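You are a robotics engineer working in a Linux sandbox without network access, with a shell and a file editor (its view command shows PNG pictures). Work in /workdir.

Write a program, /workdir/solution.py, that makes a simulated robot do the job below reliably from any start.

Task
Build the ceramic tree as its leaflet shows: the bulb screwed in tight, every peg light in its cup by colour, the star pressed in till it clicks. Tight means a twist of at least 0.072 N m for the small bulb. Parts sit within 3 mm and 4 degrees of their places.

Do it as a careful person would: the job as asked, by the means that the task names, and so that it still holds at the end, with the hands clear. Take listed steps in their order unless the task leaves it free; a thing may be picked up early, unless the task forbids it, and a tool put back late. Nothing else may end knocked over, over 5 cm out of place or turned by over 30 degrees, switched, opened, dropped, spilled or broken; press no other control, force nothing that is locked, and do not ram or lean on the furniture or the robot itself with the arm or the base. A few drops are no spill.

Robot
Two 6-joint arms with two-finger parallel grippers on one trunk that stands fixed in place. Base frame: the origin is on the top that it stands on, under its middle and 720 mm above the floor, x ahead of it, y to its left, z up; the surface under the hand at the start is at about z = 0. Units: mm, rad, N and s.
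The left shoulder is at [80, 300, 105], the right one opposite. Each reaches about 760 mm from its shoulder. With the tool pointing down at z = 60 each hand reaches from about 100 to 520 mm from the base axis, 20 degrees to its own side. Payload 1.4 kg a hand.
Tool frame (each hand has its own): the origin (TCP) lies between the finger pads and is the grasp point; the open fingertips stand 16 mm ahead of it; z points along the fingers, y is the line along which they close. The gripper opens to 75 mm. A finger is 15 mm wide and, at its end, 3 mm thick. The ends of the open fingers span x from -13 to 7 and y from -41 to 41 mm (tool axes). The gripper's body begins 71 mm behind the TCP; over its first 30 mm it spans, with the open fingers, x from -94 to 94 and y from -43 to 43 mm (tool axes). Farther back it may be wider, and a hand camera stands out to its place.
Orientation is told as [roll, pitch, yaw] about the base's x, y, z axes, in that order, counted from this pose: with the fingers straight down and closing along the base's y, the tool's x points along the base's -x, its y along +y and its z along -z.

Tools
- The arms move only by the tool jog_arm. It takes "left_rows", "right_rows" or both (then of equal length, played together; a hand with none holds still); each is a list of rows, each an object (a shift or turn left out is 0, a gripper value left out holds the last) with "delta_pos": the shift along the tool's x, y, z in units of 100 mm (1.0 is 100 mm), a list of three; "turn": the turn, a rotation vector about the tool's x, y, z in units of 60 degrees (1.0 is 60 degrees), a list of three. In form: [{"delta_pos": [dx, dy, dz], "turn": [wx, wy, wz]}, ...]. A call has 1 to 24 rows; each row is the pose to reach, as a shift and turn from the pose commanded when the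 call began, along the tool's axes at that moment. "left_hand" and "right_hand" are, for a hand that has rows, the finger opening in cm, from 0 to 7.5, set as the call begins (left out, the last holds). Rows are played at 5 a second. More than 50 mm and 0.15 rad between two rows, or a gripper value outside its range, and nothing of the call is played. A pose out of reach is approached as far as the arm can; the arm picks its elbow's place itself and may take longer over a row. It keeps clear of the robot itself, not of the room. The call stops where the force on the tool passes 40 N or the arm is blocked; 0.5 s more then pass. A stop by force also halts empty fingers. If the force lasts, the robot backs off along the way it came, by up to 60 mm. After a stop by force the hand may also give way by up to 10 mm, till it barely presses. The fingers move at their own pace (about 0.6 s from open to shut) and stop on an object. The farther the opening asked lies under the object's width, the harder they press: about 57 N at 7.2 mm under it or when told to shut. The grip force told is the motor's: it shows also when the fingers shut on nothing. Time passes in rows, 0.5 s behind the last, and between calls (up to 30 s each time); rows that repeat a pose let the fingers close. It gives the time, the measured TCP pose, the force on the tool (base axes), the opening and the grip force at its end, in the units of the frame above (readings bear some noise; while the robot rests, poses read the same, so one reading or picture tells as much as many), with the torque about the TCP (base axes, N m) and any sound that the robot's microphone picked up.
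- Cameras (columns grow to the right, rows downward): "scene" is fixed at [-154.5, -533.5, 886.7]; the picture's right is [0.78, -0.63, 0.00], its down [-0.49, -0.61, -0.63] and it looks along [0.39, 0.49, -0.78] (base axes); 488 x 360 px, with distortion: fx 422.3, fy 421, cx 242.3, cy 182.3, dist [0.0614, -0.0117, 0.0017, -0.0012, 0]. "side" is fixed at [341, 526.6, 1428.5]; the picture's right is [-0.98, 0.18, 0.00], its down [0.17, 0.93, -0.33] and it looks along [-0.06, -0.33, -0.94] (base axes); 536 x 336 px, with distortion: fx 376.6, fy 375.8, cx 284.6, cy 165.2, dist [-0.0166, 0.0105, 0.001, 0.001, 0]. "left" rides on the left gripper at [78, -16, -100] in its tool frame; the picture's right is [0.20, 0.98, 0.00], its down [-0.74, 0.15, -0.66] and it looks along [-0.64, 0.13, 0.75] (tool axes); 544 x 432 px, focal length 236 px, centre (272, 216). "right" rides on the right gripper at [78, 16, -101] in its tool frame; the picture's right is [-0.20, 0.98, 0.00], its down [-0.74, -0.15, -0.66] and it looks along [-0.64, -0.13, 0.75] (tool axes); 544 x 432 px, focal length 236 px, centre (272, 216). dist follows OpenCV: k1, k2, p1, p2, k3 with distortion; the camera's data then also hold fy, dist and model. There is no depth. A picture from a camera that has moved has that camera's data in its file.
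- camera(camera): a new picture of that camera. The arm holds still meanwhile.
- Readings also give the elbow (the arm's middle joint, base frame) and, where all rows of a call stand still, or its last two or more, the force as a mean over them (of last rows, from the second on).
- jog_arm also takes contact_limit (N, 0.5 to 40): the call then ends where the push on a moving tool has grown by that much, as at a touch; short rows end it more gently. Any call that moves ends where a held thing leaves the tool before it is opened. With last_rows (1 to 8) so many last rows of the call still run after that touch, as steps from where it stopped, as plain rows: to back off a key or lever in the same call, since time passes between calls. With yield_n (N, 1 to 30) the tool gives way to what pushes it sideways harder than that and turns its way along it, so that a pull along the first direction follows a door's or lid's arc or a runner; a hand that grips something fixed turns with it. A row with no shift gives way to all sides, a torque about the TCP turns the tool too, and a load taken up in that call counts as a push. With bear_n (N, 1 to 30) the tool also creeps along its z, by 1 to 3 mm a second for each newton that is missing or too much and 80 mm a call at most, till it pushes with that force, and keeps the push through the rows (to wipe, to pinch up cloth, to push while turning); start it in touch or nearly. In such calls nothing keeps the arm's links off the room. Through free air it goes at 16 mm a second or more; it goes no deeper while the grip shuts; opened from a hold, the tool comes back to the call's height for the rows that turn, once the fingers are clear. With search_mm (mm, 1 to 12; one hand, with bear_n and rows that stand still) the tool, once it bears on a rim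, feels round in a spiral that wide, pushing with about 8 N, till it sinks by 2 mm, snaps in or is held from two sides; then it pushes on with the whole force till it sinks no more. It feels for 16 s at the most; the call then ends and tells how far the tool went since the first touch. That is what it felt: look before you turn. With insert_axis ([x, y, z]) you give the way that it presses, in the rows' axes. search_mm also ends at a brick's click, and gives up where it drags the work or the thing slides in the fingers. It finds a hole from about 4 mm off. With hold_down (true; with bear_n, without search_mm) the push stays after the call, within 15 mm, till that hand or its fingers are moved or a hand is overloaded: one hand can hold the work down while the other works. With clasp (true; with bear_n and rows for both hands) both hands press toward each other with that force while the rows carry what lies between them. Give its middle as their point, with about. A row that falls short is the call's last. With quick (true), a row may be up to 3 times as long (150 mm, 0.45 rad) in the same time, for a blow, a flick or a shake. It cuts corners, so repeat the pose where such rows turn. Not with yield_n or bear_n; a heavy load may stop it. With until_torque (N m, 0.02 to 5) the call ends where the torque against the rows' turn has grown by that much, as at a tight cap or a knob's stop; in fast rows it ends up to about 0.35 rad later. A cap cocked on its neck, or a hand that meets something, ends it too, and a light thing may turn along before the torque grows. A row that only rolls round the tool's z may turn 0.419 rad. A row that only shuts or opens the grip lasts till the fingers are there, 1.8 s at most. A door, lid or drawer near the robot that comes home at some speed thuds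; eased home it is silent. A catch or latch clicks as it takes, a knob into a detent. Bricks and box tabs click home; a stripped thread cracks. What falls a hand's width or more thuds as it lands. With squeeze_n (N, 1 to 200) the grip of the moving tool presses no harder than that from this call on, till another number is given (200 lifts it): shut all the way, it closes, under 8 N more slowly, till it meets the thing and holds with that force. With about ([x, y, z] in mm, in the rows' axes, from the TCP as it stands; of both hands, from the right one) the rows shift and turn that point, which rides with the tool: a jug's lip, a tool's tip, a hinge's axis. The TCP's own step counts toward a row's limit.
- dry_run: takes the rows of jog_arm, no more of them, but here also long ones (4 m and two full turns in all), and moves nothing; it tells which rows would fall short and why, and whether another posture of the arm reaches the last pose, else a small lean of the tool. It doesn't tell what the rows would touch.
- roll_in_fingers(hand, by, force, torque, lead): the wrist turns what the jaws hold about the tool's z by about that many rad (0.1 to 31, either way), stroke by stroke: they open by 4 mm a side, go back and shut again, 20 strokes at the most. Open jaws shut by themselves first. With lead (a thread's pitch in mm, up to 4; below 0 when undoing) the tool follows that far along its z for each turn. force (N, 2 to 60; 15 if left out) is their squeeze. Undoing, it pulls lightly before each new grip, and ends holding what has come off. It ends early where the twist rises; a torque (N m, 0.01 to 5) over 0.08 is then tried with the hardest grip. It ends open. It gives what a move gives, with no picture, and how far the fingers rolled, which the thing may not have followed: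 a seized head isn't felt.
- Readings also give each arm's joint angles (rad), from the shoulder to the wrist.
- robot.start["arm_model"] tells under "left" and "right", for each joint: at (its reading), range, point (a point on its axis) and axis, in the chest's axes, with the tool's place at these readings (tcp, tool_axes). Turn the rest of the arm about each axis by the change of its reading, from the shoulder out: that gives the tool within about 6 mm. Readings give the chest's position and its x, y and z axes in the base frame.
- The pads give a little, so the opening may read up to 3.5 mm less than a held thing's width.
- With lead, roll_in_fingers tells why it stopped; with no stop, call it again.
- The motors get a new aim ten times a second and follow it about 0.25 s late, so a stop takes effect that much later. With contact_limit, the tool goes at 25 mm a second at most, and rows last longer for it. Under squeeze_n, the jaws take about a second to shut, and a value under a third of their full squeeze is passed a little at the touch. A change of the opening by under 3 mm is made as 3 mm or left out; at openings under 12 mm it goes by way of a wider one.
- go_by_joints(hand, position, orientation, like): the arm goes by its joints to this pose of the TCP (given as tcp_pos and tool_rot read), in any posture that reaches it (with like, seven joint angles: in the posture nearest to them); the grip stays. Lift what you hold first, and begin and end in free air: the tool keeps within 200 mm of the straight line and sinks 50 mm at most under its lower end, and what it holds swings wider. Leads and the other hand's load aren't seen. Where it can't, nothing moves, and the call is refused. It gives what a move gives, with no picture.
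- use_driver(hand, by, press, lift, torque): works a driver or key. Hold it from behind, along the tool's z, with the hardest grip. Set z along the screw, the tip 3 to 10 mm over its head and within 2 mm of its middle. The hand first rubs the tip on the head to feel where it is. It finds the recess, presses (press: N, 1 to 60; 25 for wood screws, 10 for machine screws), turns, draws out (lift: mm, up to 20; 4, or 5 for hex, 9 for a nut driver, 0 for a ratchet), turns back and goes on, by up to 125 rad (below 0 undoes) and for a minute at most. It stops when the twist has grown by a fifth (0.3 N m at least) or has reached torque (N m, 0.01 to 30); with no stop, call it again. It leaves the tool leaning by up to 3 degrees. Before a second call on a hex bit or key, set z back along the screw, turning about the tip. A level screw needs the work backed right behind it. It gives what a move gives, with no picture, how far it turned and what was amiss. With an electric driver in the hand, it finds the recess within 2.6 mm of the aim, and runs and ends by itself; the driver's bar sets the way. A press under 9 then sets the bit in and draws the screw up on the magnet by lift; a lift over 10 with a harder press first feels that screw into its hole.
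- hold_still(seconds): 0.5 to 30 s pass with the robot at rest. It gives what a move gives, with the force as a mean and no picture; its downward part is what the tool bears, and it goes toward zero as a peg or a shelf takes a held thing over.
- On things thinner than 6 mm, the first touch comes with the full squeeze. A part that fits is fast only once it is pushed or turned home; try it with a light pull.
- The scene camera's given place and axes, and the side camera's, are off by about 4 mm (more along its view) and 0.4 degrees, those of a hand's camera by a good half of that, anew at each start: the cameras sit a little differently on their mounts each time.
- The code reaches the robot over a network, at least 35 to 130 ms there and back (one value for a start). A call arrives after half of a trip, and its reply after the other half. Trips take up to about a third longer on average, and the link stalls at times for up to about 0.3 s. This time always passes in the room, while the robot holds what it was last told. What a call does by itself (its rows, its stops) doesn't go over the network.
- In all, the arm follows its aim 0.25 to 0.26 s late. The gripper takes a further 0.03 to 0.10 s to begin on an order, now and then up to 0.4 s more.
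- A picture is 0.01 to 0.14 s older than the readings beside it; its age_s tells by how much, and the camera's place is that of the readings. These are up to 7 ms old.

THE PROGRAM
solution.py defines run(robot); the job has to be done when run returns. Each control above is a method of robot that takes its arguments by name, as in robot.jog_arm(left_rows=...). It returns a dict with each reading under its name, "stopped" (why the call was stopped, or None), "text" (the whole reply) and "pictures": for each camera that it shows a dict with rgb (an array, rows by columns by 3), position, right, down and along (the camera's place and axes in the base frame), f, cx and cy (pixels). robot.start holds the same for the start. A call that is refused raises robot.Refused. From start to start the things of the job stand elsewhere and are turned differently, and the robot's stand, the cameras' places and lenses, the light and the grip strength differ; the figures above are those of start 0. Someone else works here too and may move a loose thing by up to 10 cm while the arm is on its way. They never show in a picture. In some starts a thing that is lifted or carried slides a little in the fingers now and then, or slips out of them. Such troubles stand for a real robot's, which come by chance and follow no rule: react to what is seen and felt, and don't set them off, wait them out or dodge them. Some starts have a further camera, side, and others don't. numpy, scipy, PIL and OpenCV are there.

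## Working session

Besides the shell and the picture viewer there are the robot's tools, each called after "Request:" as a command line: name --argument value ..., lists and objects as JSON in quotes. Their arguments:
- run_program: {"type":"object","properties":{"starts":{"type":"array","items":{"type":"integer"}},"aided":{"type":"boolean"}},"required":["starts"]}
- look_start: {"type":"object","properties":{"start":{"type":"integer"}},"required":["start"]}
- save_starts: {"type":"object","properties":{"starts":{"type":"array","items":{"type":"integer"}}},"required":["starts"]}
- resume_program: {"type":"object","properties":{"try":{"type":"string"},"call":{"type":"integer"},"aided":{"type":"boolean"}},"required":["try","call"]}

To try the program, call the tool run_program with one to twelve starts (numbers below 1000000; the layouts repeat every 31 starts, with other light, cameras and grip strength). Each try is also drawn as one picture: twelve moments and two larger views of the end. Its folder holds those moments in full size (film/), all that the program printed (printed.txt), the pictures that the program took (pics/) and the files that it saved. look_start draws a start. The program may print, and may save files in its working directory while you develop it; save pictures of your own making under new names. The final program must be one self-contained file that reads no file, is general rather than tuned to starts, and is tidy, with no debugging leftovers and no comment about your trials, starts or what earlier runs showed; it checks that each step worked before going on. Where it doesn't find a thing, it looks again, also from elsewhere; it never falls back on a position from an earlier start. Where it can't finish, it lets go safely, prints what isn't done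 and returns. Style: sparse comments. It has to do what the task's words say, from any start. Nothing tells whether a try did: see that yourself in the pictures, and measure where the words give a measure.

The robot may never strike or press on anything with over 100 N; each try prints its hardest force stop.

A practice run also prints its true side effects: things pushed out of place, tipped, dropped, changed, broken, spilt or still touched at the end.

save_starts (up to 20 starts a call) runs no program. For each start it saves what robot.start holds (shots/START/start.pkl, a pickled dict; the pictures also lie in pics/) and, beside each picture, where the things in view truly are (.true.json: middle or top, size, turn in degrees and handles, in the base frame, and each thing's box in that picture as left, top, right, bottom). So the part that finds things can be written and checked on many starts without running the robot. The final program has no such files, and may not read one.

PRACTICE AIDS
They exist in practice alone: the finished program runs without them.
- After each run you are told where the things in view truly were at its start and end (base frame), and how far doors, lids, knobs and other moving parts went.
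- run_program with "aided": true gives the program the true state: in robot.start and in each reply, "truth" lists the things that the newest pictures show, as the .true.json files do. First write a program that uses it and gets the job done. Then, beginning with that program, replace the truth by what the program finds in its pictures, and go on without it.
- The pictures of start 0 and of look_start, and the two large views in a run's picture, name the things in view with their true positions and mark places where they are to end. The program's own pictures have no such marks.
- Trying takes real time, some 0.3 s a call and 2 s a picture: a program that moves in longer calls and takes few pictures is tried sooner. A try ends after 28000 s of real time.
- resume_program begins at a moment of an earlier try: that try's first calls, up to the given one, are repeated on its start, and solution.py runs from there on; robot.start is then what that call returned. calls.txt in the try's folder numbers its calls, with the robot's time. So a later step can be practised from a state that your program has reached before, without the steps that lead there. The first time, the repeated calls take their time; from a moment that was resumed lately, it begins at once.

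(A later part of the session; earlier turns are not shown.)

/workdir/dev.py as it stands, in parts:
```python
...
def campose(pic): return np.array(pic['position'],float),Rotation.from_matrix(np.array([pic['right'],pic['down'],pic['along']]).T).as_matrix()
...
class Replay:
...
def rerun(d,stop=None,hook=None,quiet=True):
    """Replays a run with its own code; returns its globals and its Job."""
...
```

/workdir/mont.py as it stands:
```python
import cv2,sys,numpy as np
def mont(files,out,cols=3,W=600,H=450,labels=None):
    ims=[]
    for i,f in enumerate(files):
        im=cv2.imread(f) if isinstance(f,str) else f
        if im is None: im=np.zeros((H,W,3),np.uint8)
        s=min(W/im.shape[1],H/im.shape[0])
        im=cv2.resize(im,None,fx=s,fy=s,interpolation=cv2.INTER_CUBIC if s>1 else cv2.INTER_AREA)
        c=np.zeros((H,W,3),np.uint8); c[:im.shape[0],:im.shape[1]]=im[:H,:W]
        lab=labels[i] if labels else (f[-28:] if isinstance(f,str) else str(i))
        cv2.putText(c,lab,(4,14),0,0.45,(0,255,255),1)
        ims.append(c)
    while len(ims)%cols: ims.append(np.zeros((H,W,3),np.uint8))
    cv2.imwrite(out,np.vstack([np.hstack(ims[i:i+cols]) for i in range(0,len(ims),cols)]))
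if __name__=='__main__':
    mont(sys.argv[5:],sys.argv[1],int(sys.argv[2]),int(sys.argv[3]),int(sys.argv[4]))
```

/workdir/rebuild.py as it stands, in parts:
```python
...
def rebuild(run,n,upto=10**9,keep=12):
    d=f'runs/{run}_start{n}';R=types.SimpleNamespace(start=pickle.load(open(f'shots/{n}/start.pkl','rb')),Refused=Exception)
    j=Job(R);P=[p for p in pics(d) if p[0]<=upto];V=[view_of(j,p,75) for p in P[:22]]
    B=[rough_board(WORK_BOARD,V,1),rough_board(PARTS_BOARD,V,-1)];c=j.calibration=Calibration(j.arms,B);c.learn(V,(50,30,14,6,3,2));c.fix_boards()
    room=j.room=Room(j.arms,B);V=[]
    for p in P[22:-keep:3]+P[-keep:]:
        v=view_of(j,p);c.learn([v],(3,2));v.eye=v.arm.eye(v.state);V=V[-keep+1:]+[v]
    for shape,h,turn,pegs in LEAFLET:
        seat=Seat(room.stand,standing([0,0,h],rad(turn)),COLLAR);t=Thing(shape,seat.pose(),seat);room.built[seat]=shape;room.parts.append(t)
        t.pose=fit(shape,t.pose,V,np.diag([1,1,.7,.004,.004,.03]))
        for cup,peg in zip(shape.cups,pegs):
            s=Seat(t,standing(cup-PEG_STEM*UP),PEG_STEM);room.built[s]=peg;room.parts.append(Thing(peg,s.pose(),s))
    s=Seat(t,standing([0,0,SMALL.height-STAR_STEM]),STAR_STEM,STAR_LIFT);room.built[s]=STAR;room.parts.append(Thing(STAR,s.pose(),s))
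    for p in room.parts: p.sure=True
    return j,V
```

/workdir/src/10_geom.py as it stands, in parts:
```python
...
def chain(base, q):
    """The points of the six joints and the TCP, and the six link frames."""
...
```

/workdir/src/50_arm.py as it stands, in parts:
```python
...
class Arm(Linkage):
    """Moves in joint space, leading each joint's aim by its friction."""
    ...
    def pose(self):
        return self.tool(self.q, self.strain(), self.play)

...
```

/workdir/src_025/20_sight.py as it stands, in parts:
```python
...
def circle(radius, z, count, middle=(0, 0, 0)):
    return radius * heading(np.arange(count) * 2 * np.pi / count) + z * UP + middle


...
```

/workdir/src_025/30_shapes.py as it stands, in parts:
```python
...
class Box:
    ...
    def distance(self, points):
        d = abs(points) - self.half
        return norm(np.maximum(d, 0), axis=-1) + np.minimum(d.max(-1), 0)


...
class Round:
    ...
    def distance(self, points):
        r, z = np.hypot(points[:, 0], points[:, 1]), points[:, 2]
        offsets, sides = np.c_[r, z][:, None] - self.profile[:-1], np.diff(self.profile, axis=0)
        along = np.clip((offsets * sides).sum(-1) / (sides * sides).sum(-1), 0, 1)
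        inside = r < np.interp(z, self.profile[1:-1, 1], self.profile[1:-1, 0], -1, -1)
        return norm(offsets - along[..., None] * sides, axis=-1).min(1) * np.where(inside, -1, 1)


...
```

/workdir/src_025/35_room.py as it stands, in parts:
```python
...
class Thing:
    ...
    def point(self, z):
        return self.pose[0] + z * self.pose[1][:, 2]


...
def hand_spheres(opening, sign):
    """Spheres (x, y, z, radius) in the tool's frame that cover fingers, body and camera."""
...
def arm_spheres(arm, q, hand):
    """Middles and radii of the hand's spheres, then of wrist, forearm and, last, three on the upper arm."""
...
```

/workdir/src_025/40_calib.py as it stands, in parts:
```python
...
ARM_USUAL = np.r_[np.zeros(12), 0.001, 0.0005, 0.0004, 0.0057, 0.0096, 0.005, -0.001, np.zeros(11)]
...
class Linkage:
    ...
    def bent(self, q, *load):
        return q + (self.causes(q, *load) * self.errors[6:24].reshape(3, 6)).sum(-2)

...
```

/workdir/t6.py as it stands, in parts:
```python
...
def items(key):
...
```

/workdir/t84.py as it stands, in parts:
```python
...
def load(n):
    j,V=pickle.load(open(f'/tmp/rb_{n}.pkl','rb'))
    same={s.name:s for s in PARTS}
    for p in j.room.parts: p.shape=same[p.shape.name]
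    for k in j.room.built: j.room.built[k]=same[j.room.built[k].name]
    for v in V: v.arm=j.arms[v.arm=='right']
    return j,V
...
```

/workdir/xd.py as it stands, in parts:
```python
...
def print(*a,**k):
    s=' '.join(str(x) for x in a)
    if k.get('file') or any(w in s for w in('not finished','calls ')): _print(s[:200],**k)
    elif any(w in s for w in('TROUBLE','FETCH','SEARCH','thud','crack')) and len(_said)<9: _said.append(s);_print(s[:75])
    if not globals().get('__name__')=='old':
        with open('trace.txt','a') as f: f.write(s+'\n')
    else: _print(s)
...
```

View /workdir/v/a.png

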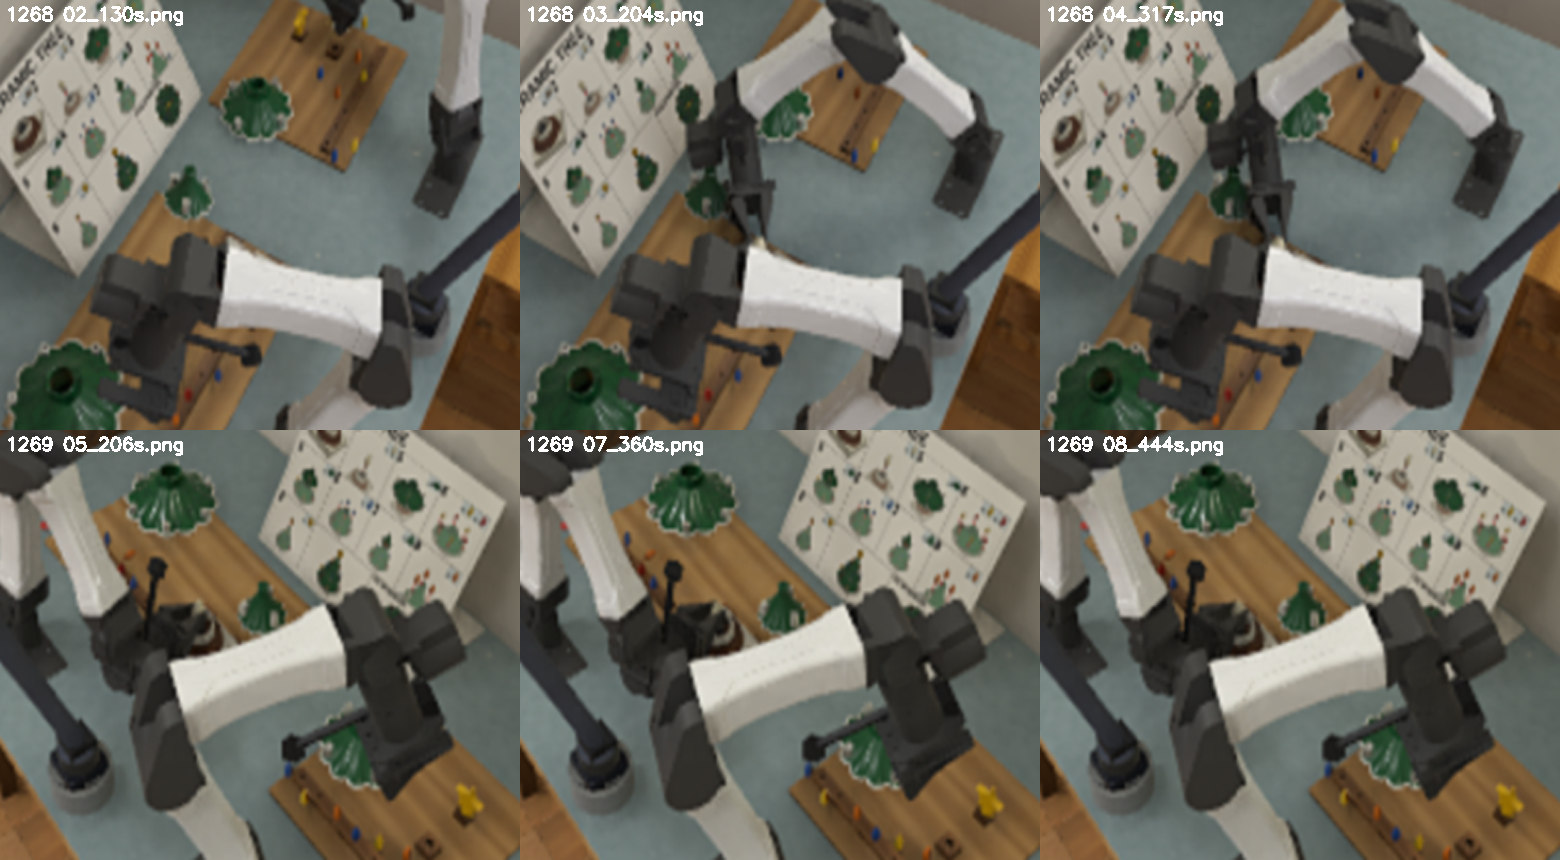

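```bash
cd /workdir && export OMP_NUM_THREADS=1 OPENBLAS_NUM_THREADS=1; cat dev.py; grep -n "def gripper_pieces" -A22 src/*.py; grep -n "class Tier" -A48 src/30_shapes.py; grep -n "^STAND\|^BULB\|^LARGE\|^SMALL\|^MEDIUM\|^COLLAR" -A2 src/30_shapes.py; grep -n "class Round" -A50 src/30_shapes.py | head -75
```

```text
import glob,pickle,time,json,sys
exec(''.join(open(f).read() for f in sorted(glob.glob('/workdir/src/*.py'))))
from mont import mont
def wrap(a, period=2 * np.pi):
    return (a + period / 2) % period - period / 2


def yaw_of(R):
    return np.arctan2(R[1, 0] - R[0, 1], R[0, 0] + R[1, 1])


np.set_printoptions(precision=3,suppress=True,linewidth=200)
def campose(pic): return np.array(pic['position'],float),Rotation.from_matrix(np.array([pic['right'],pic['down'],pic['along']]).T).as_matrix()
def toolpose(r,h): return np.array(r[h+'_tcp_pos'],float),Rotation.from_euler('xyz',r[h+'_tool_rot']).as_matrix()@DOWNWARD
PAL={WOOD:(60,110,150),TABLE:(150,130,90),DARK:(50,50,50),PALE:(255,255,255),GREEN:(0,160,0),RED:(0,0,255),ORANGE:(0,128,255),YELLOW:(0,255,255),BLUE:(255,0,0)}
def labimg(v):
    o=np.zeros(v.labels.shape+(3,),'u1');o[:]=(255,0,255)
    for b,c in PAL.items(): o[v.labels&b>0]=c
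    return o
def overlay(v,items,sc=2,reach=2,box=None):
    im=cv2.resize(v.rgb[...,::-1].clip(0,255).astype('u1'),None,fx=sc,fy=sc,interpolation=cv2.INTER_CUBIC)
    def dot(u,c,r=12):
        if abs(u).max()<900: cv2.circle(im,tuple(int(a) for a in ((u+.5)*sc-.5)*16),r,c,-1,cv2.LINE_AA,4)
    for sh,pose in items:
        E=sh.edges(v,pose)
        for u in v.project(pose[0]+E[:,:3]@pose[1].T): dot(u,(255,0,255))
        for p in v.match(E,pose,reach): dot(p[3:5]*v.f+v.centre,(255,255,0),14)
    if box is not None:
        c,r=box; u=((v.project(np.array(c,float))+.5)*sc).astype(int); r=int(r*sc)
        im=cv2.copyMakeBorder(im,r,r,r,r,cv2.BORDER_CONSTANT); u=np.clip(u,0,[im.shape[1]-2*r,im.shape[0]-2*r]); im=im[u[1]:u[1]+2*r,u[0]:u[0]+2*r]
    return im
class End(BaseException): pass
class Replay:
    replay=True
    class Refused(Exception): pass
    def count(s): return s.i
    def __init__(s,d,stop=None):
        D=pickle.load(open(d+'/rec.pkl','rb'));s.start=D['start'];s.log=D['log'];s.i=0;s.stop=stop
    def __getattr__(s,n):
        def f(**k):
            if s.i>=len(s.log) or s.i==s.stop: raise End('end of log')
            m,kk,o=s.log[s.i]
            if m!=n: raise End(f'diverged at {s.i}: {n} vs {m}')
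            s.i+=1
            if isinstance(o,str): raise s.Refused(o)
            o=dict(o)
            if o.get('pictures'): o['pictures']={h:dict(p,rgb=cv2.imdecode(p['rgb'],1)) for h,p in o['pictures'].items()}
            return o
        return f
def logviews(d):
    """Rebuilds arms and views from a recorded run."""
    R=Replay(d);arms={h:Arm(R,h) for h in('left','right')};V=[]
    for i,(n,k,o) in enumerate(R.log):
        if isinstance(o,str): continue
        if n=='camera':
            if k['camera'] in arms:
                R.i=i;v=arms[k['camera']].look();v.call=i+1;V.append(v)
            continue
        if n=='dry_run': continue
        for h,a in arms.items():
            if n=='go_by_joints' and k['hand']==h: a.aim=inverse(a.base,(np.array(k['position']),Rotation.from_euler('xyz',k['orientation']).as_matrix()@DOWNWARD))
            elif n=='jog_arm' and h+'_rows' in k:
                r=k[h+'_rows'][-1];a.aim=inverse(a.base,compose(forward(a.base,a.aim),(np.array(r['delta_pos'])*100,rot(np.array(r['turn'])*rad(60)))))
            elif k.get('hand')!=h: continue
            a.note(o)
    return list(arms.values()),V
def calibrated(d,n=22):
    arms,V=logviews(d);B=[rough_board(WORK_BOARD,V[:n],1),rough_board(PARTS_BOARD,V[:n],-1)];C=Calibration(arms,B);C.learn(V[:n],(50,30,14,6,3,2))
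    return arms,V,C
NAMES={'large tree tier':LARGE,'medium tree tier':MEDIUM,'small tree tier':SMALL,'small bulb':BULB,'red peg light':RED_PEG,'blue peg light':BLUE_PEG,'yellow peg light':YELLOW_PEG,'orange peg light':ORANGE_PEG}
def truths(n):
    T={}
    for f in glob.glob(f'/workdir/shots/{n}/pics/*.true.json'):
        for o in json.load(open(f))['things']: T[o['name'],tuple(o['centre'])]=o
    return list(T.values())
def nominal(wx=355,wy=245,pb=(375,-340,0)):
    R=Replay('/workdir/runs/012_start3');arms=[Arm(R,h) for h in('left','right')]
    for a in arms: a.q=mirrored(PARKED,a)
    return arms,Room(arms,[Thing(WORK_BOARD,standing([wx,wy,0])),Thing(PARTS_BOARD,standing([pb[0],pb[1],0],pb[2]))])
def showc(c): return ''.join('.' if not np.isfinite(x) else str(int(x)) if x<10 else '#' for x in c)
NAMES['yellow star']=STAR
def describe(p):
    c=p.point(p.shape.height/2);a=p.pose[1][:,2];t=np.degrees(angle(a))
    return f"{p.shape.name[:3]}{p.shape.name.split()[-1][:1]}({c[0]:.0f},{c[1]:.0f},{c[2]:.1f}"+(' S' if p.seat else f" T{t:.0f} y{np.degrees(np.arctan2(a[1],a[0]) if t>30 else yaw_of(p.pose[1])):.0f}")+')'
def compare(room,n):
    T=[o for o in truths(n) if o['name'] in NAMES];D=[]
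    for o in T:
        P=[p for p in room.parts if p.shape is NAMES[o['name']]]
        if not P: print('  MISSING',o['name'],o['centre']);continue
        p=min(P,key=lambda p:norm(p.point(p.shape.height/2)-o['centre']));D.append((o,p,p.point(p.shape.height/2)-o['centre']))
    A=np.array([[[1,0,-o['centre'][1]],[0,1,o['centre'][0]]] for o,_,_ in D],float);d=np.array([x[2][:2] for x in D]);ok=norm(d-np.median(d,0),axis=1)<12
    x=np.linalg.lstsq(A[ok].reshape(-1,3),d[ok].ravel(),rcond=None)[0];worst=0
    for (o,p,e),a in zip(D,A):
        e=e-np.r_[a@x,0];t=np.degrees(angle(p.pose[1][:,2]))-o['tilt']
        y=np.degrees(wrap(yaw_of(p.pose[1])-x[2]-rad(o['yaw']),2*np.pi/p.shape.turns)) if isinstance(p.shape,Tier) else 0
        if norm(e)>(2.5 if p.shape is not STAR else 4) or abs(t)>7 or abs(y)>2: print('  OFF',o['name'],o['centre'],o['tilt'],e.round(1),round(t),round(y,1))
        else: worst=max(worst,norm(e))
    print('start',n,'found',len(room.parts),'of 18; frame',(x*[1,1,1e3]).round(1),'worst',round(worst,1))

def rerun(d,stop=None,hook=None,quiet=True):
    """Replays a run with its own code; returns its globals and its Job."""
    import io,contextlib
    G={'__name__':'old'};exec(open(d+'/solution.py').read(),G);R=Replay(d,stop);J=[];f=G['Job'].__init__
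    def init(s,r): f(s,r);J.append(s)
    G['Job'].__init__=init;G['_n']=lambda j:j.robot.i
    if hook: hook(G)
    try:
        with contextlib.redirect_stdout(io.StringIO() if quiet else sys.stdout): G['_run'](R)
    except End as e: print(e)
    return G,J[0]
def heldview(l):
    a=Linkage(l['base'],l['mount']);a.errors=l['errors'];a.grey=l['grey'];a.width=l['opening'];a.sign=1 if l['side']=='left' else -1
    return View(dict(rgb=l['rgb'],f=l['f']),a,l['state']),[s for s in PARTS if s.name==l['name']][0]
src/20_sight.py:45:def gripper_pieces(opening):
src/20_sight.py-46-    """Corners of the two fingers and the body, in the tool's frame."""
src/20_sight.py-47-    sections = ((16, -6, 3), (0, -20, 6), (-20, -40, 11), (-40, -65, 20), (-56, -94, 32))
src/20_sight.py-48-    finger = np.array([(x, opening / 2 + y, z) for z, back, thick in sections for x in (back, 6) for y in (0, thick)])
src/20_sight.py-49-    return finger, finger * [1, -1, 1], np.array(list(itertools.product((-94, 8), (-46, 46), (-55, -115))))
src/20_sight.py-50-
src/20_sight.py-51-
src/20_sight.py-52-class View:
src/20_sight.py-53-    """A hand camera's picture, and the arm's state when it was taken."""
src/20_sight.py-54-
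src/20_sight.py-55-    def __init__(self, picture, arm, state):
src/20_sight.py-56-        self.rgb = picture['rgb'].astype('f4')
src/20_sight.py-57-        self.classes = classify(self.rgb, arm.grey)
src/20_sight.py-58-        self.f, self.centre = picture['f'], (np.array(self.classes.shape[::-1]) - 1) / 2
src/20_sight.py-59-        self.arm, self.state, self.opening = arm, state, arm.width
src/20_sight.py-60-        self.hide(gripper_pieces(self.opening))
src/20_sight.py-61-        self.eye = arm.eye(state)
src/20_sight.py-62-
src/20_sight.py-63-    def hide(self, pieces):
src/20_sight.py-64-        self.eye, region = self.arm.camera_mount(), np.zeros(self.classes.shape, 'u1')
src/20_sight.py-65-        for piece in pieces:
src/20_sight.py-66-            cv2.fillConvexPoly(region, cv2.convexHull(self.project(piece).astype('i4')), 1)
src/20_sight.py-67-        grey = cv2.dilate(region, np.ones((15, 15))) & (self.classes & (GREY | DARK) > 0)
141:class Tier(Round):
142-    """A green cone with a scalloped white rim, a neck, and cups for peg lights."""
143-    colour, middle, squeeze = GREEN, 20, 25
144-
145-    def __init__(self, name, rim, scallop, shoulder, neck, cups):
146-        outer = 1.07 * rim
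147-        super().__init__([(outer, 0), (outer, 6), shoulder, (neck[0], shoulder[1] + 0.1), neck])
148-        self.name, self.rim, self.weight = name, rim, (rim / 65) ** 2
149-        self.width = self.narrowest = 2 * neck[0]
150-        self.waist, self.shoulder = neck[1] - 6, shoulder[1] + 1.5
151-        self.turns, self.ring, self.brim = cups
152-        self.cups = circle(self.ring, self.brim, self.turns)
153-        self.cup = Round([(CUP, 0), (CUP, self.brim)])
154-        self.lips = np.array([circle(5.3, -0.5, 8, cup) for cup in self.cups])
155-        self.body = [lathe([(rim - scallop / 2, 5), shoulder]), lathe([(neck[0], shoulder[1]), neck])]
156-        self.neck = lathe([(neck[0], shoulder[1]), (neck[0], neck[1] - 1.5), (neck[0] - 1.5, neck[1])])
157-        a = (np.arange(168) + 0.5) * 2 * np.pi / 168
158-        lobes = curve((rim - scallop * (1 - abs(np.cos(6 * a))))[:, None] * heading(a) + 5.2 * UP, GREEN, PALE)
159-        self.lobes, self.slope = lobes[abs(np.cos(6 * a)) > 0.2], (rim - shoulder[0]) / (shoulder[1] - 5)
160-        rings = [circle(r, 10, 1 + int(r / 2.2)) for r in np.arange(outer - 10, 0, -22)]
161-        self.spheres = np.array([(*p, 12) for p in np.vstack(rings)] + [(0, 0, 35, shoulder[0] + 5)])
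162-
163-    def distance(self, points):
164-        sector = 2 * np.pi / self.turns
165-        nearest = np.round(np.arctan2(points[:, 1], points[:, 0]) / sector) * sector
166-        return np.minimum(super().distance(points), self.cup.distance(points - self.ring * heading(nearest)))
167-
168-    def edges(self, view, pose):
169-        eye = (view.eye[0] - pose[0]) @ pose[1]
170-        normals = unit(self.lobes[:, :3] * [1, 1, 0]) + self.slope * UP
171-        rows = [self.lobes[((eye - self.lobes[:, :3]) * normals).sum(1) > 0], outline([(self.neck, GREEN)], view, pose)]
172-        for cup in self.cups:
173-            sight = unit(eye - cup)
174-            if self.distance(cup + np.arange(12, 80, 8)[:, None] * sight).min() < 0:
175-                continue
176-            if sight[2] > 0.3:
177-                rows.append(curve(circle(3.0, -1.2, 12, cup), GREY | DARK | DIM, PALE, 3))
178-            if sight[2] < 0.85:
179-                rows += [[*cup + way * CUP * unit(np.cross(UP, sight)) - z * UP, *way * UP, PALE | GREY, GREEN, CUP]
180-                         for way in (-1, 1) for z in np.linspace(2, 11, 7)]
181-        return np.vstack(rows)
182-
183-
184-WORK_BOARD = Board((155, 225), [(-85, 40 * k - 30) for k in range(6)])
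185-PARTS_BOARD = Board((150, 150), [(-100, 125 - 40 * k) for k in range(7)])
186-STAND, STAR, STAR_TIPS = Stand(), Star(EY, 38.0, 10.4), Star(EX, 43.6, 46.4)
187-BULB = Lamp('bulb', CREAM, [(3, 0), (5.2, 2.3), (5.2, 12)],
188-            [(8.7, 12.5), (11, 19.7), (11.2, 32.5), (8.2, 43), (3, 49.5)], 29, 29, 15)
189-RED_PEG, YELLOW_PEG, BLUE_PEG, ORANGE_PEG = (
186:STAND, STAR, STAR_TIPS = Stand(), Star(EY, 38.0, 10.4), Star(EX, 43.6, 46.4)
187:BULB = Lamp('bulb', CREAM, [(3, 0), (5.2, 2.3), (5.2, 12)],
188-            [(8.7, 12.5), (11, 19.7), (11.2, 32.5), (8.2, 43), (3, 49.5)], 29, 29, 15)
189-RED_PEG, YELLOW_PEG, BLUE_PEG, ORANGE_PEG = (
--
193:LARGE = Tier('large tier', 91.67, 11.0, (31, 50), (23.7, 66), (6, 84.0, 21.4))
194:MEDIUM = Tier('medium tier', 68.12, 8.08, (24, 48), (17.8, 62), (4, 58.7, 24.6))
195:SMALL = Tier('small tier', 43.91, 5.0, (11.5, 52), (10.8, 66), (3, 33.7, 30.6))
196-
197-# The leaflet: each tier, its height and turn on the stand, and its lights.
--
201:BULB_LOOSE, BULB_HOME = 41.0, 33.0  # the height of its foot in the stand
202-TIGHT = 0.072  # N m
203-PARTS = [BULB, STAR] + [shape for tier, *_, pegs in LEAFLET for shape in (tier, *pegs)]
64:class Round:
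65-    """A shape turned about z, from its profile of (radius, z)."""
66-
67-    def __init__(self, profile):
68-        self.height = profile[-1][1]
69-        self.profile = np.array([(0, profile[0][1]), *profile, (0, self.height)], float)
70-        self.reach, self.radius = norm(self.profile, axis=1).max(), self.profile[:, 0].max()
71-
72-    def distance(self, points):
73-        r, z = np.hypot(points[:, 0], points[:, 1]), points[:, 2]
74-        offsets, sides = np.c_[r, z][:, None] - self.profile[:-1], np.diff(self.profile, axis=0)
75-        along = np.clip((offsets * sides).sum(-1) / (sides * sides).sum(-1), 0, 1)
76-        inside = r < np.interp(z, self.profile[1:-1, 1], self.profile[1:-1, 0], -1, -1)
77-        return norm(offsets - along[..., None] * sides, axis=-1).min(1) * np.where(inside, -1, 1)
78-
79-
80-class Stand(Round):
81-    def __init__(self):
82-        super().__init__([(50, 0), (50, 8), (39, 30), (28, 30.3), (28, 46)])
83-        self.ring = lathe([(28.07, 30.3), (28.07, 42.4), (26.1, 44.4)])
84-
85-    def edges(self, view, pose):
86-        return np.vstack([outline([(self.ring, PALE)], view, pose),
87-                          curve(circle(22.75, 44.4, 60), DARK | DIM | GREY, PALE)])
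88-
89-
90-# A part's origin is at its foot. It is gripped at the height waist, where it is width wide, with the
91-# fingertips above shoulder. It looks the same after 1 / turns of a full turn.
92-
93-class Lamp(Round):
94-    turns, weight = 36, 0.0
95-
96-    def __init__(self, name, colour, stem, glass, middle, waist, squeeze):
97-        super().__init__(stem + glass)
98-        self.name, self.colour, self.middle, self.waist, self.squeeze = name, colour, middle, waist, squeeze
99-        self.shades = colour | RUST * (colour == ORANGE)
100-        self.stem_shades = PALE | GREY if colour == CREAM else self.shades
101-        self.width = self.narrowest = 2 * self.radius
102-        self.shoulder = stem[-1][1] + 2
103-        self.stem, self.body = lathe(stem), [lathe(glass)]
104-        self.spheres = np.array([(0, 0, z, self.width / 2 + 1) for z in np.linspace(5, self.height - 5, 4)])
105-
106-    def edges(self, view, pose):
107-        return outline([(self.body[0], self.shades), (self.stem, self.stem_shades)], view, pose)
108-
109-
110-class Bundle:
111-    """Stands in for a lying lamp that is gripped from any side, even by its ends."""
112-    turns, shoulder = 36, 1.5
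113-
114-    def __init__(self, lamp, width):
```

```bash
cd /workdir && export OMP_NUM_THREADS=1 OPENBLAS_NUM_THREADS=1; cat > t93.py <<'EOF'
from dev import *
d='runs/032_start1268'
for stop in (61,66,70,73,76,80,88,95,103,182,186,265):
    G,j=rerun(d,stop);a=j.busy;room=j.room
    m,r=G['arm_spheres'](a,a.q,G['hand_spheres'](a.width,a.sign));sm=[p for p in room.parts if p.shape.name=='small tier'][0]
    out=[]
    for nm,t in(('small',sm),('stand',room.stand)):
        g=t.shape.distance((m-t.pose[0])@t.pose[1])-r;k=g.argmin();p,R=a.pose()
        out.append(f'{nm} {g[k]:.1f} sph {((m[k]-p)@R).round()} r{r[k]:.0f}')
    p,R=a.pose()
    print(stop,p.round(1),'z',R[:,2].round(2),'x',R[:,0].round(2),out,'neck in tool',((sm.point(66)-p)@R).round(),a.reply['right_wrist_force'],sm.lost)
EOF
timeout 560 python t93.py 2>&1 | grep -v "end of log"
```

```text
61 [ 349.9 -469.7   58. ] z [ 0.39  0.13 -0.91] x [-0.88 -0.23 -0.41] ['small 398.7 sph [-79.  28. -70.] r19', 'stand 389.1 sph [ 153.  219. -183.] r36'] neck in tool [-191.  423.   80.] [0.9, -0.1, -1.1] False
66 [289.9  77.1 110.3] z [-0.59  0.73 -0.35] x [-0.2   0.29  0.94] ['small 21.1 sph [-79.  28. -95.] r19', 'stand 27.2 sph [-37.  17. -23.] r6'] neck in tool [ -89.   64. -136.] [3.1, -0.5, -1.0] False
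70 [292.   77.3  94.1] z [-0.59  0.73 -0.35] x [-0.22  0.27  0.94] ['small 8.7 sph [-79.  28. -95.] r19', 'stand 13.0 sph [-29. -15. -14.] r5'] neck in tool [ -75.   61. -141.] [-2.8, -0.2, 0.3] False
73 [291.9  77.8  93. ] z [-0.59  0.73 -0.35] x [-0.21  0.29  0.94] ['small 9.0 sph [-79.  28. -95.] r19', 'stand 12.4 sph [-29.  15. -14.] r5'] neck in tool [ -74.   62. -141.] [-0.7, 1.0, -0.2] False
76 [292.   77.4  95.6] z [-0.59  0.74 -0.34] x [-0.22  0.26  0.94] ['small 9.2 sph [-79.  28. -95.] r19', 'stand 13.9 sph [-29. -15. -14.] r5'] neck in tool [ -75.   61. -141.] [2.7, -0.1, 1.8] False
80 [292.7  77.9  95.2] z [-0.58  0.74 -0.34] x [-0.21  0.26  0.94] ['small 8.8 sph [-79.  28. -95.] r19', 'stand 13.5 sph [-29. -15. -14.] r5'] neck in tool [ -74.   61. -141.] [-1.6, -0.4, -0.3] False
88 [292.5  77.5  97.4] z [-0.59  0.74 -0.32] x [-0.21  0.25  0.95] ['small 8.7 sph [ -45.    0. -166.] r55', 'stand 14.6 sph [-30. -15. -14.] r5'] neck in tool [ -75.   60. -141.] [-7.8, -1.6, 3.0] False
95 [292.8  76.2  96. ] z [-0.59  0.73 -0.34] x [-0.21  0.27  0.94] ['small 9.0 sph [-79.  28. -95.] r19', 'stand 15.4 sph [-29. -15. -14.] r5'] neck in tool [ -75.   61. -140.] [-4.6, -0.9, 1.0] False
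103 [292.6  77.4  95.6] z [-0.59  0.73 -0.34] x [-0.22  0.26  0.94] ['small 8.6 sph [-79.  28. -95.] r19', 'stand 14.2 sph [-29. -15. -14.] r5'] neck in tool [ -76.   59. -141.] [-0.3, -0.8, 0.6] False
182 [292.1  76.9  93.3] z [-0.58  0.74 -0.33] x [-0.2   0.27  0.94] ['small 8.2 sph [-79.  28. -95.] r19', 'stand 12.3 sph [-29. -15. -14.] r5'] neck in tool [ -71.   63. -141.] [-2.0, 0.7, 0.1] False
186 [292.6  77.2  91.9] z [-0.58  0.74 -0.33] x [-0.2   0.27  0.94] ['small 6.7 sph [-79.  28. -95.] r19', 'stand 11.0 sph [-30. -15. -14.] r5'] neck in tool [ -70.   62. -142.] [-3.7, -0.7, 1.3] False
265 [294.1  74.9  92.4] z [-0.59  0.73 -0.34] x [-0.2   0.28  0.94] ['small 6.1 sph [-79.  28. -95.] r19', 'stand 13.5 sph [-29.  15. -14.] r5'] neck in tool [ -70.   61. -139.] [0.1, -0.3, -0.3] False
```

```bash
cd /workdir && export OMP_NUM_THREADS=1 OPENBLAS_NUM_THREADS=1; cat > t94.py <<'EOF'
from dev import *
d='runs/032_start1268'
R=Replay(d);last=None
for i,(n,k,o) in enumerate(R.log):
    if isinstance(o,dict):
        for t in o.get('truth') or []:
            if t['name']=='small tree tier':
                s=(t['centre'],t['yaw'],t['tilt'])
                if s!=last: print(i+1,s);last=s
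print(sorted(glob.glob(d+'/pics/000*')));print(cv2.imread(d+'/film/03_204s.png').shape,cv2.imread(d+'/pics/000_scene.png').shape)
print([l for l in open(d+'/calls.txt') if 200<float(l.split()[1])<207])
for i in (70,71,72,73,74,75,76,86,87,88,89,182,183,184,185,186,187): 
    o=R.log[i-1][2];print(i,o['right_tcp_pos'],o['right_wrist_force'],o['right_wrist_torque'],np.round(o['right_joint angles'],2))
EOF
python t94.py; grep -n "def chain" -A22 src/10_geom.py; sed -n '/^LINKS\|^AXES\|^OFFSETS/,+3p' src/10_geom.py
```

```text
1 ([449.0, 0.0, 40.0], -7.0, 9)
105 ([448.0, -1.0, 40.0], -7.0, 9)
125 ([446.0, -1.0, 40.0], -8.0, 9)
127 ([445.0, -2.0, 40.0], -8.0, 9)
142 ([444.0, -2.0, 40.0], -9.0, 9)
151 ([443.0, -2.0, 40.0], -9.0, 9)
169 ([442.0, -2.0, 40.0], -9.0, 9)
210 ([441.0, -2.0, 40.0], -9.0, 9)
214 ([440.0, -2.0, 40.0], -9.0, 9)
216 ([440.0, -2.0, 40.0], -10.0, 9)
232 ([439.0, -3.0, 40.0], -10.0, 9)
235 ([438.0, -3.0, 40.0], -10.0, 9)
251 ([437.0, -3.0, 40.0], -10.0, 9)
292 ([436.0, -3.0, 40.0], -10.0, 9)
309 ([436.0, -3.0, 40.0], -11.0, 9)
331 ([435.0, -3.0, 40.0], -11.0, 9)
336 ([434.0, -3.0, 40.0], -11.0, 9)
347 ([434.0, -4.0, 40.0], -11.0, 9)
353 ([434.0, -3.0, 40.0], -11.0, 9)
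354 ([434.0, -4.0, 40.0], -11.0, 9)
355 ([434.0, -3.0, 40.0], -11.0, 9)
356 ([433.0, -3.0, 40.0], -11.0, 9)
358 ([433.0, -4.0, 40.0], -11.0, 9)
359 ([433.0, -3.0, 40.0], -11.0, 9)
373 ([433.0, -4.0, 40.0], -11.0, 9)
['runs/032_start1268/pics/000_left.json', 'runs/032_start1268/pics/000_left.png', 'runs/032_start1268/pics/000_right.json', 'runs/032_start1268/pics/000_right.png', 'runs/032_start1268/pics/000_scene.json', 'runs/032_start1268/pics/000_scene.png', 'runs/032_start1268/pics/000_side.json', 'runs/032_start1268/pics/000_side.png']
(400, 640, 3) (360, 488, 3)
['101 202.1 s jog_arm\n', '102 203.7 s jog_arm\n', '103 205.7 s jog_arm\n']
70 [294.8, 80.5, 103.6] [-2.8, -0.2, 0.3] [0.04, -0.07, 0.02] [0.62 0.74 0.   1.52 0.94 0.32 1.42]
71 [294.7, 81.0, 104.6] [-2.3, -1.4, 0.9] [0.06, -0.06, 0.01] [0.62 0.75 0.   1.52 0.94 0.31 1.42]
72 [294.3, 81.0, 104.0] [-2.3, 0.3, 0.3] [-0.02, -0.04, -0.04] [0.63 0.75 0.   1.52 0.94 0.31 1.42]
73 [294.8, 81.1, 102.6] [-0.7, 1.0, -0.2] [0.02, 0.01, -0.02] [0.63 0.74 0.   1.52 0.95 0.33 1.44]
74 [295.0, 81.1, 102.9] [0.1, 1.0, 0.4] [-0.03, 0.02, 0.01] [0.62 0.74 0.   1.52 0.94 0.32 1.43]
75 [295.2, 80.5, 103.0] [-3.9, 0.0, 0.4] [-0.05, -0.05, -0.01] [0.62 0.75 0.   1.52 0.94 0.32 1.43]
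76 [294.8, 80.6, 105.1] [2.7, -0.1, 1.8] [-0.03, -0.02, 0.05] [0.62 0.75 0.   1.52 0.94 0.31 1.42]
86 [294.4, 81.3, 105.3] [-1.6, -0.1, 0.4] [0.04, -0.07, 0.03] [0.63 0.75 0.   1.52 0.94 0.3  1.42]
87 [294.4, 81.1, 107.4] [-3.1, 0.0, 0.8] [0.07, -0.08, 0.01] [0.62 0.75 0.   1.52 0.94 0.29 1.41]
88 [295.2, 80.6, 106.5] [-7.8, -1.6, 3.0] [0.0, -0.04, -0.03] [0.62 0.75 0.   1.52 0.94 0.29 1.41]
89 [295.8, 81.3, 106.5] [-3.6, -0.6, 2.4] [0.0, 0.01, 0.02] [0.62 0.75 0.   1.52 0.94 0.29 1.4 ]
182 [294.8, 79.9, 103.1] [-2.0, 0.7, 0.1] [0.04, -0.01, -0.01] [0.62 0.74 0.   1.54 0.92 0.3  1.44]
183 [294.2, 80.7, 102.7] [-0.3, -0.8, -1.1] [0.02, 0.03, -0.01] [0.62 0.74 0.   1.54 0.92 0.3  1.44]
184 [294.8, 80.5, 102.1] [-2.4, -0.9, 1.5] [-0.02, 0.01, -0.01] [0.62 0.74 0.   1.54 0.92 0.3  1.44]
185 [295.1, 80.3, 102.0] [-4.6, -0.4, 1.4] [0.01, -0.03, -0.04] [0.62 0.74 0.   1.54 0.92 0.3  1.44]
186 [295.5, 80.3, 101.5] [-3.7, -0.7, 1.3] [0.02, 0.0, -0.01] [0.62 0.75 0.   1.54 0.92 0.3  1.44]
187 [295.8, 80.3, 102.4] [-4.2, -0.5, -1.1] [0.06, 0.0, 0.01] [0.62 0.74 0.   1.54 0.92 0.3  1.44]
109:def chain(base, q):
110-    """The points of the six joints and the TCP, and the six link frames."""
111-    points, frames, R = [base + 0 * q[..., :3]], [], np.eye(3)
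112-    for j in range(6):
113-        R = R @ spin(AXES[j], q[..., j])
114-        frames.append(R)
115-        points.append(points[-1] + R @ LINKS[j])
116-    return points, frames
117-
118-
119-def forward(base, q):
120-    points, frames = chain(base, q)
121-    return points[6], frames[5]
122-
123-
124-def jacobian(base, q):
125-    points, frames = chain(base, q)
126-    axes = np.array([R[:, a] for R, a in zip(frames, AXES)])
127-    return np.vstack([np.cross(axes, points[6] - np.array(points[:6])).T, axes.T])
128-
129-
130-def inverse(base, pose, least_bend=None):
131-    """Elbow-up joint angles; nan where the pose is too far, unless the elbow is given a least bend."""
LINKS = np.array([[20, 0, 0], [0, 0, 264], [-60, 0, 245], [0, 0, 74], [0, 0, 0], [44, 0, 166.3]])
AXES = (2, 1, 1, 1, 0, 2)
LOWEST = np.array([-2.2, -1.535, 0.4, -1.535, -1.535, -2.059])
HIGHEST = np.array([2.2, 2.059, 3.054, 1.535, 1.535, 2.059])
```

```bash
cd /workdir && export OMP_NUM_THREADS=1 OPENBLAS_NUM_THREADS=1; cat > t95.py <<'EOF'
from dev import *
import types
out=[]
for n,cam,side in [a.split(':') for a in sys.argv[1:]]:
    S=pickle.load(open(f'shots/{n}/start.pkl','rb'));a=Arm(types.SimpleNamespace(start=S),side);a.errors=ARM_USUAL
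    p=S['pictures'][cam];P,R=campose(p);K=np.array([[p['f'],0,p['cx']],[0,p.get('fy',p['f']),p['cy']],[0,0,1]])
    def proj(X): return cv2.projectPoints((np.reshape(X,(-1,3))-P)@R,np.zeros(3),np.zeros(3),K,np.array(p.get('dist',[0]*5),float))[0][:,0]
    m,r=arm_spheres(a,a.q,hand_spheres(75,a.sign));c=proj(m[-9]-[0,0,20])[0];dist=((m[-9]-P)@R)[2];half=170*p['f']/dist;sc=260/half
    M=np.array([[sc,0,260-c[0]*sc],[0,sc,260-c[1]*sc]]);im=cv2.warpAffine(p['rgb'][...,::-1].copy(),M,(520,520),flags=cv2.INTER_CUBIC)
    im=(255*(im/255.)**.6).astype('u1');mask=np.zeros((520,520),'u1')
    for X,rr in zip(m,r):
        u=(proj(X)[0]-c)*sc+260;cv2.circle(mask,tuple(u.astype(int)),int(rr*p['f']/((X-P)@R)[2]*sc),1,-1)
    cv2.drawContours(im,cv2.findContours(mask,cv2.RETR_EXTERNAL,cv2.CHAIN_APPROX_NONE)[0],-1,(0,0,255),1)
    cv2.putText(im,f'{n} {cam} {side} {P.round()}',(4,16),0,.5,(0,255,255),2);out.append(im)
cv2.imwrite('v/a.png',np.vstack([np.hstack(out[i:i+3]) for i in range(0,len(out),3)]))
EOF
python - <<'EOF'
import pickle,glob,numpy as np
for n in range(1267,1277):
    S=pickle.load(open(f'/workdir/shots/{n}/start.pkl','rb'));print(n,{k:np.round(v['position']).tolist() for k,v in S['pictures'].items() if k in('scene','side')})
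EOF
python t95.py 1268:scene:left 1268:scene:right 1269:scene:right 1269:scene:left 1268:side:right 1274:scene:left
```

```text
1267 {'scene': [-177.0, 612.0, 866.0], 'side': [348.0, -404.0, 1485.0]}
1268 {'scene': [-105.0, 808.0, 1270.0], 'side': [502.0, -422.0, 1508.0]}
1269 {'scene': [-341.0, -791.0, 1127.0], 'side': [298.0, 560.0, 1478.0]}
1270 {'scene': [-57.0, -668.0, 893.0], 'side': [405.0, -333.0, 1535.0]}
1271 {'scene': [-98.0, -555.0, 902.0], 'side': [319.0, 554.0, 1418.0]}
1272 {'scene': [-270.0, 575.0, 856.0], 'side': [450.0, 215.0, 1186.0]}
1273 {'scene': [605.0, 1010.0, 1194.0], 'side': [-33.0, 319.0, 1152.0]}
1274 {'scene': [-134.0, 518.0, 999.0], 'side': [451.0, 249.0, 1201.0]}
1275 {'scene': [-50.0, -643.0, 929.0], 'side': [442.0, 518.0, 1512.0]}
1276 {'scene': [-459.0, -736.0, 1062.0], 'side': [405.0, -211.0, 1537.0]}
```

View /workdir/v/a.png

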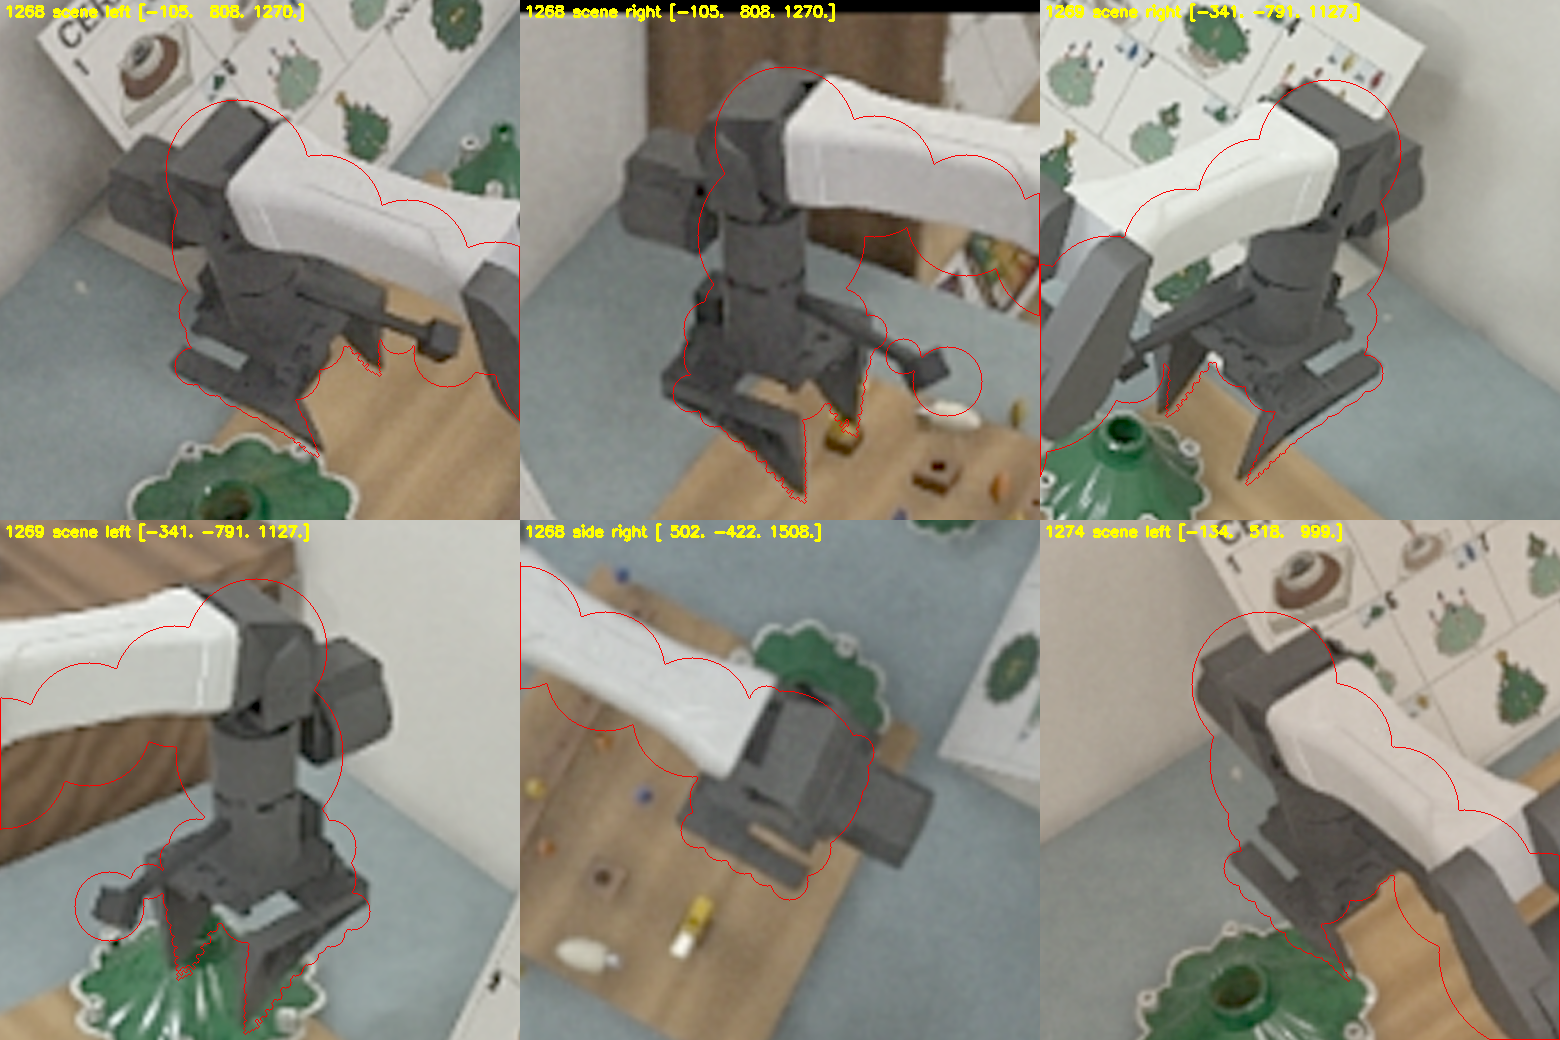

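```bash
cd /workdir && export OMP_NUM_THREADS=1 OPENBLAS_NUM_THREADS=1; cat > t96.py <<'EOF'
from dev import *
import types
out=[];x0,x1,rr,dz=map(float,sys.argv[1].split(','))
for n,cam,side in [a.split(':') for a in sys.argv[2:]]:
    S=pickle.load(open(f'shots/{n}/start.pkl','rb'));a=Arm(types.SimpleNamespace(start=S),side);a.errors=ARM_USUAL
    p=S['pictures'][cam];P,R=campose(p);K=np.array([[p['f'],0,p['cx']],[0,p.get('fy',p['f']),p['cy']],[0,0,1]])
    def proj(X): return cv2.projectPoints((np.reshape(X,(-1,3))-P)@R,np.zeros(3),np.zeros(3),K,np.array(p.get('dist',[0]*5),float))[0][:,0]
    Q,F=chain(a.base,a.bent(a.q));c=proj(Q[4]+F[3]@[-30,0,0])[0];dist=((Q[4]-P)@R)[2];half=105*p['f']/dist;sc=210/half
    M=np.array([[sc,0,210-c[0]*sc],[0,sc,210-c[1]*sc]]);im=cv2.warpAffine(p['rgb'][...,::-1].copy(),M,(420,420),flags=cv2.INTER_CUBIC)
    im=(255*(im/255.)**.6).astype('u1');t=np.linspace(0,2*np.pi,30)
    for x in(x0,x1): cv2.polylines(im,[((proj(Q[4]+np.c_[0*t-x,rr*np.cos(t),dz+rr*np.sin(t)]@F[3].T)-c)*sc+210).astype('i4')],True,(0,0,255),1)
    cv2.polylines(im,[((proj(Q[4]+np.c_[29*np.cos(t),29*np.sin(t),0*t+50]@F[4].T)-c)*sc+210).astype('i4')],True,(0,255,0),1)
    cv2.putText(im,f'{n} {cam} {side}',(4,16),0,.5,(0,255,255),2);out.append(im)
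cv2.imwrite('v/a.png',np.vstack([np.hstack(out[i:i+4]) for i in range(0,len(out),4)]))
EOF
python t96.py 42,96,30,0 1268:scene:right 1269:scene:left 1270:scene:left 1273:scene:left 1272:side:left 1274:side:left 1268:side:right 1273:scene:right
```

```text
(no output)
```

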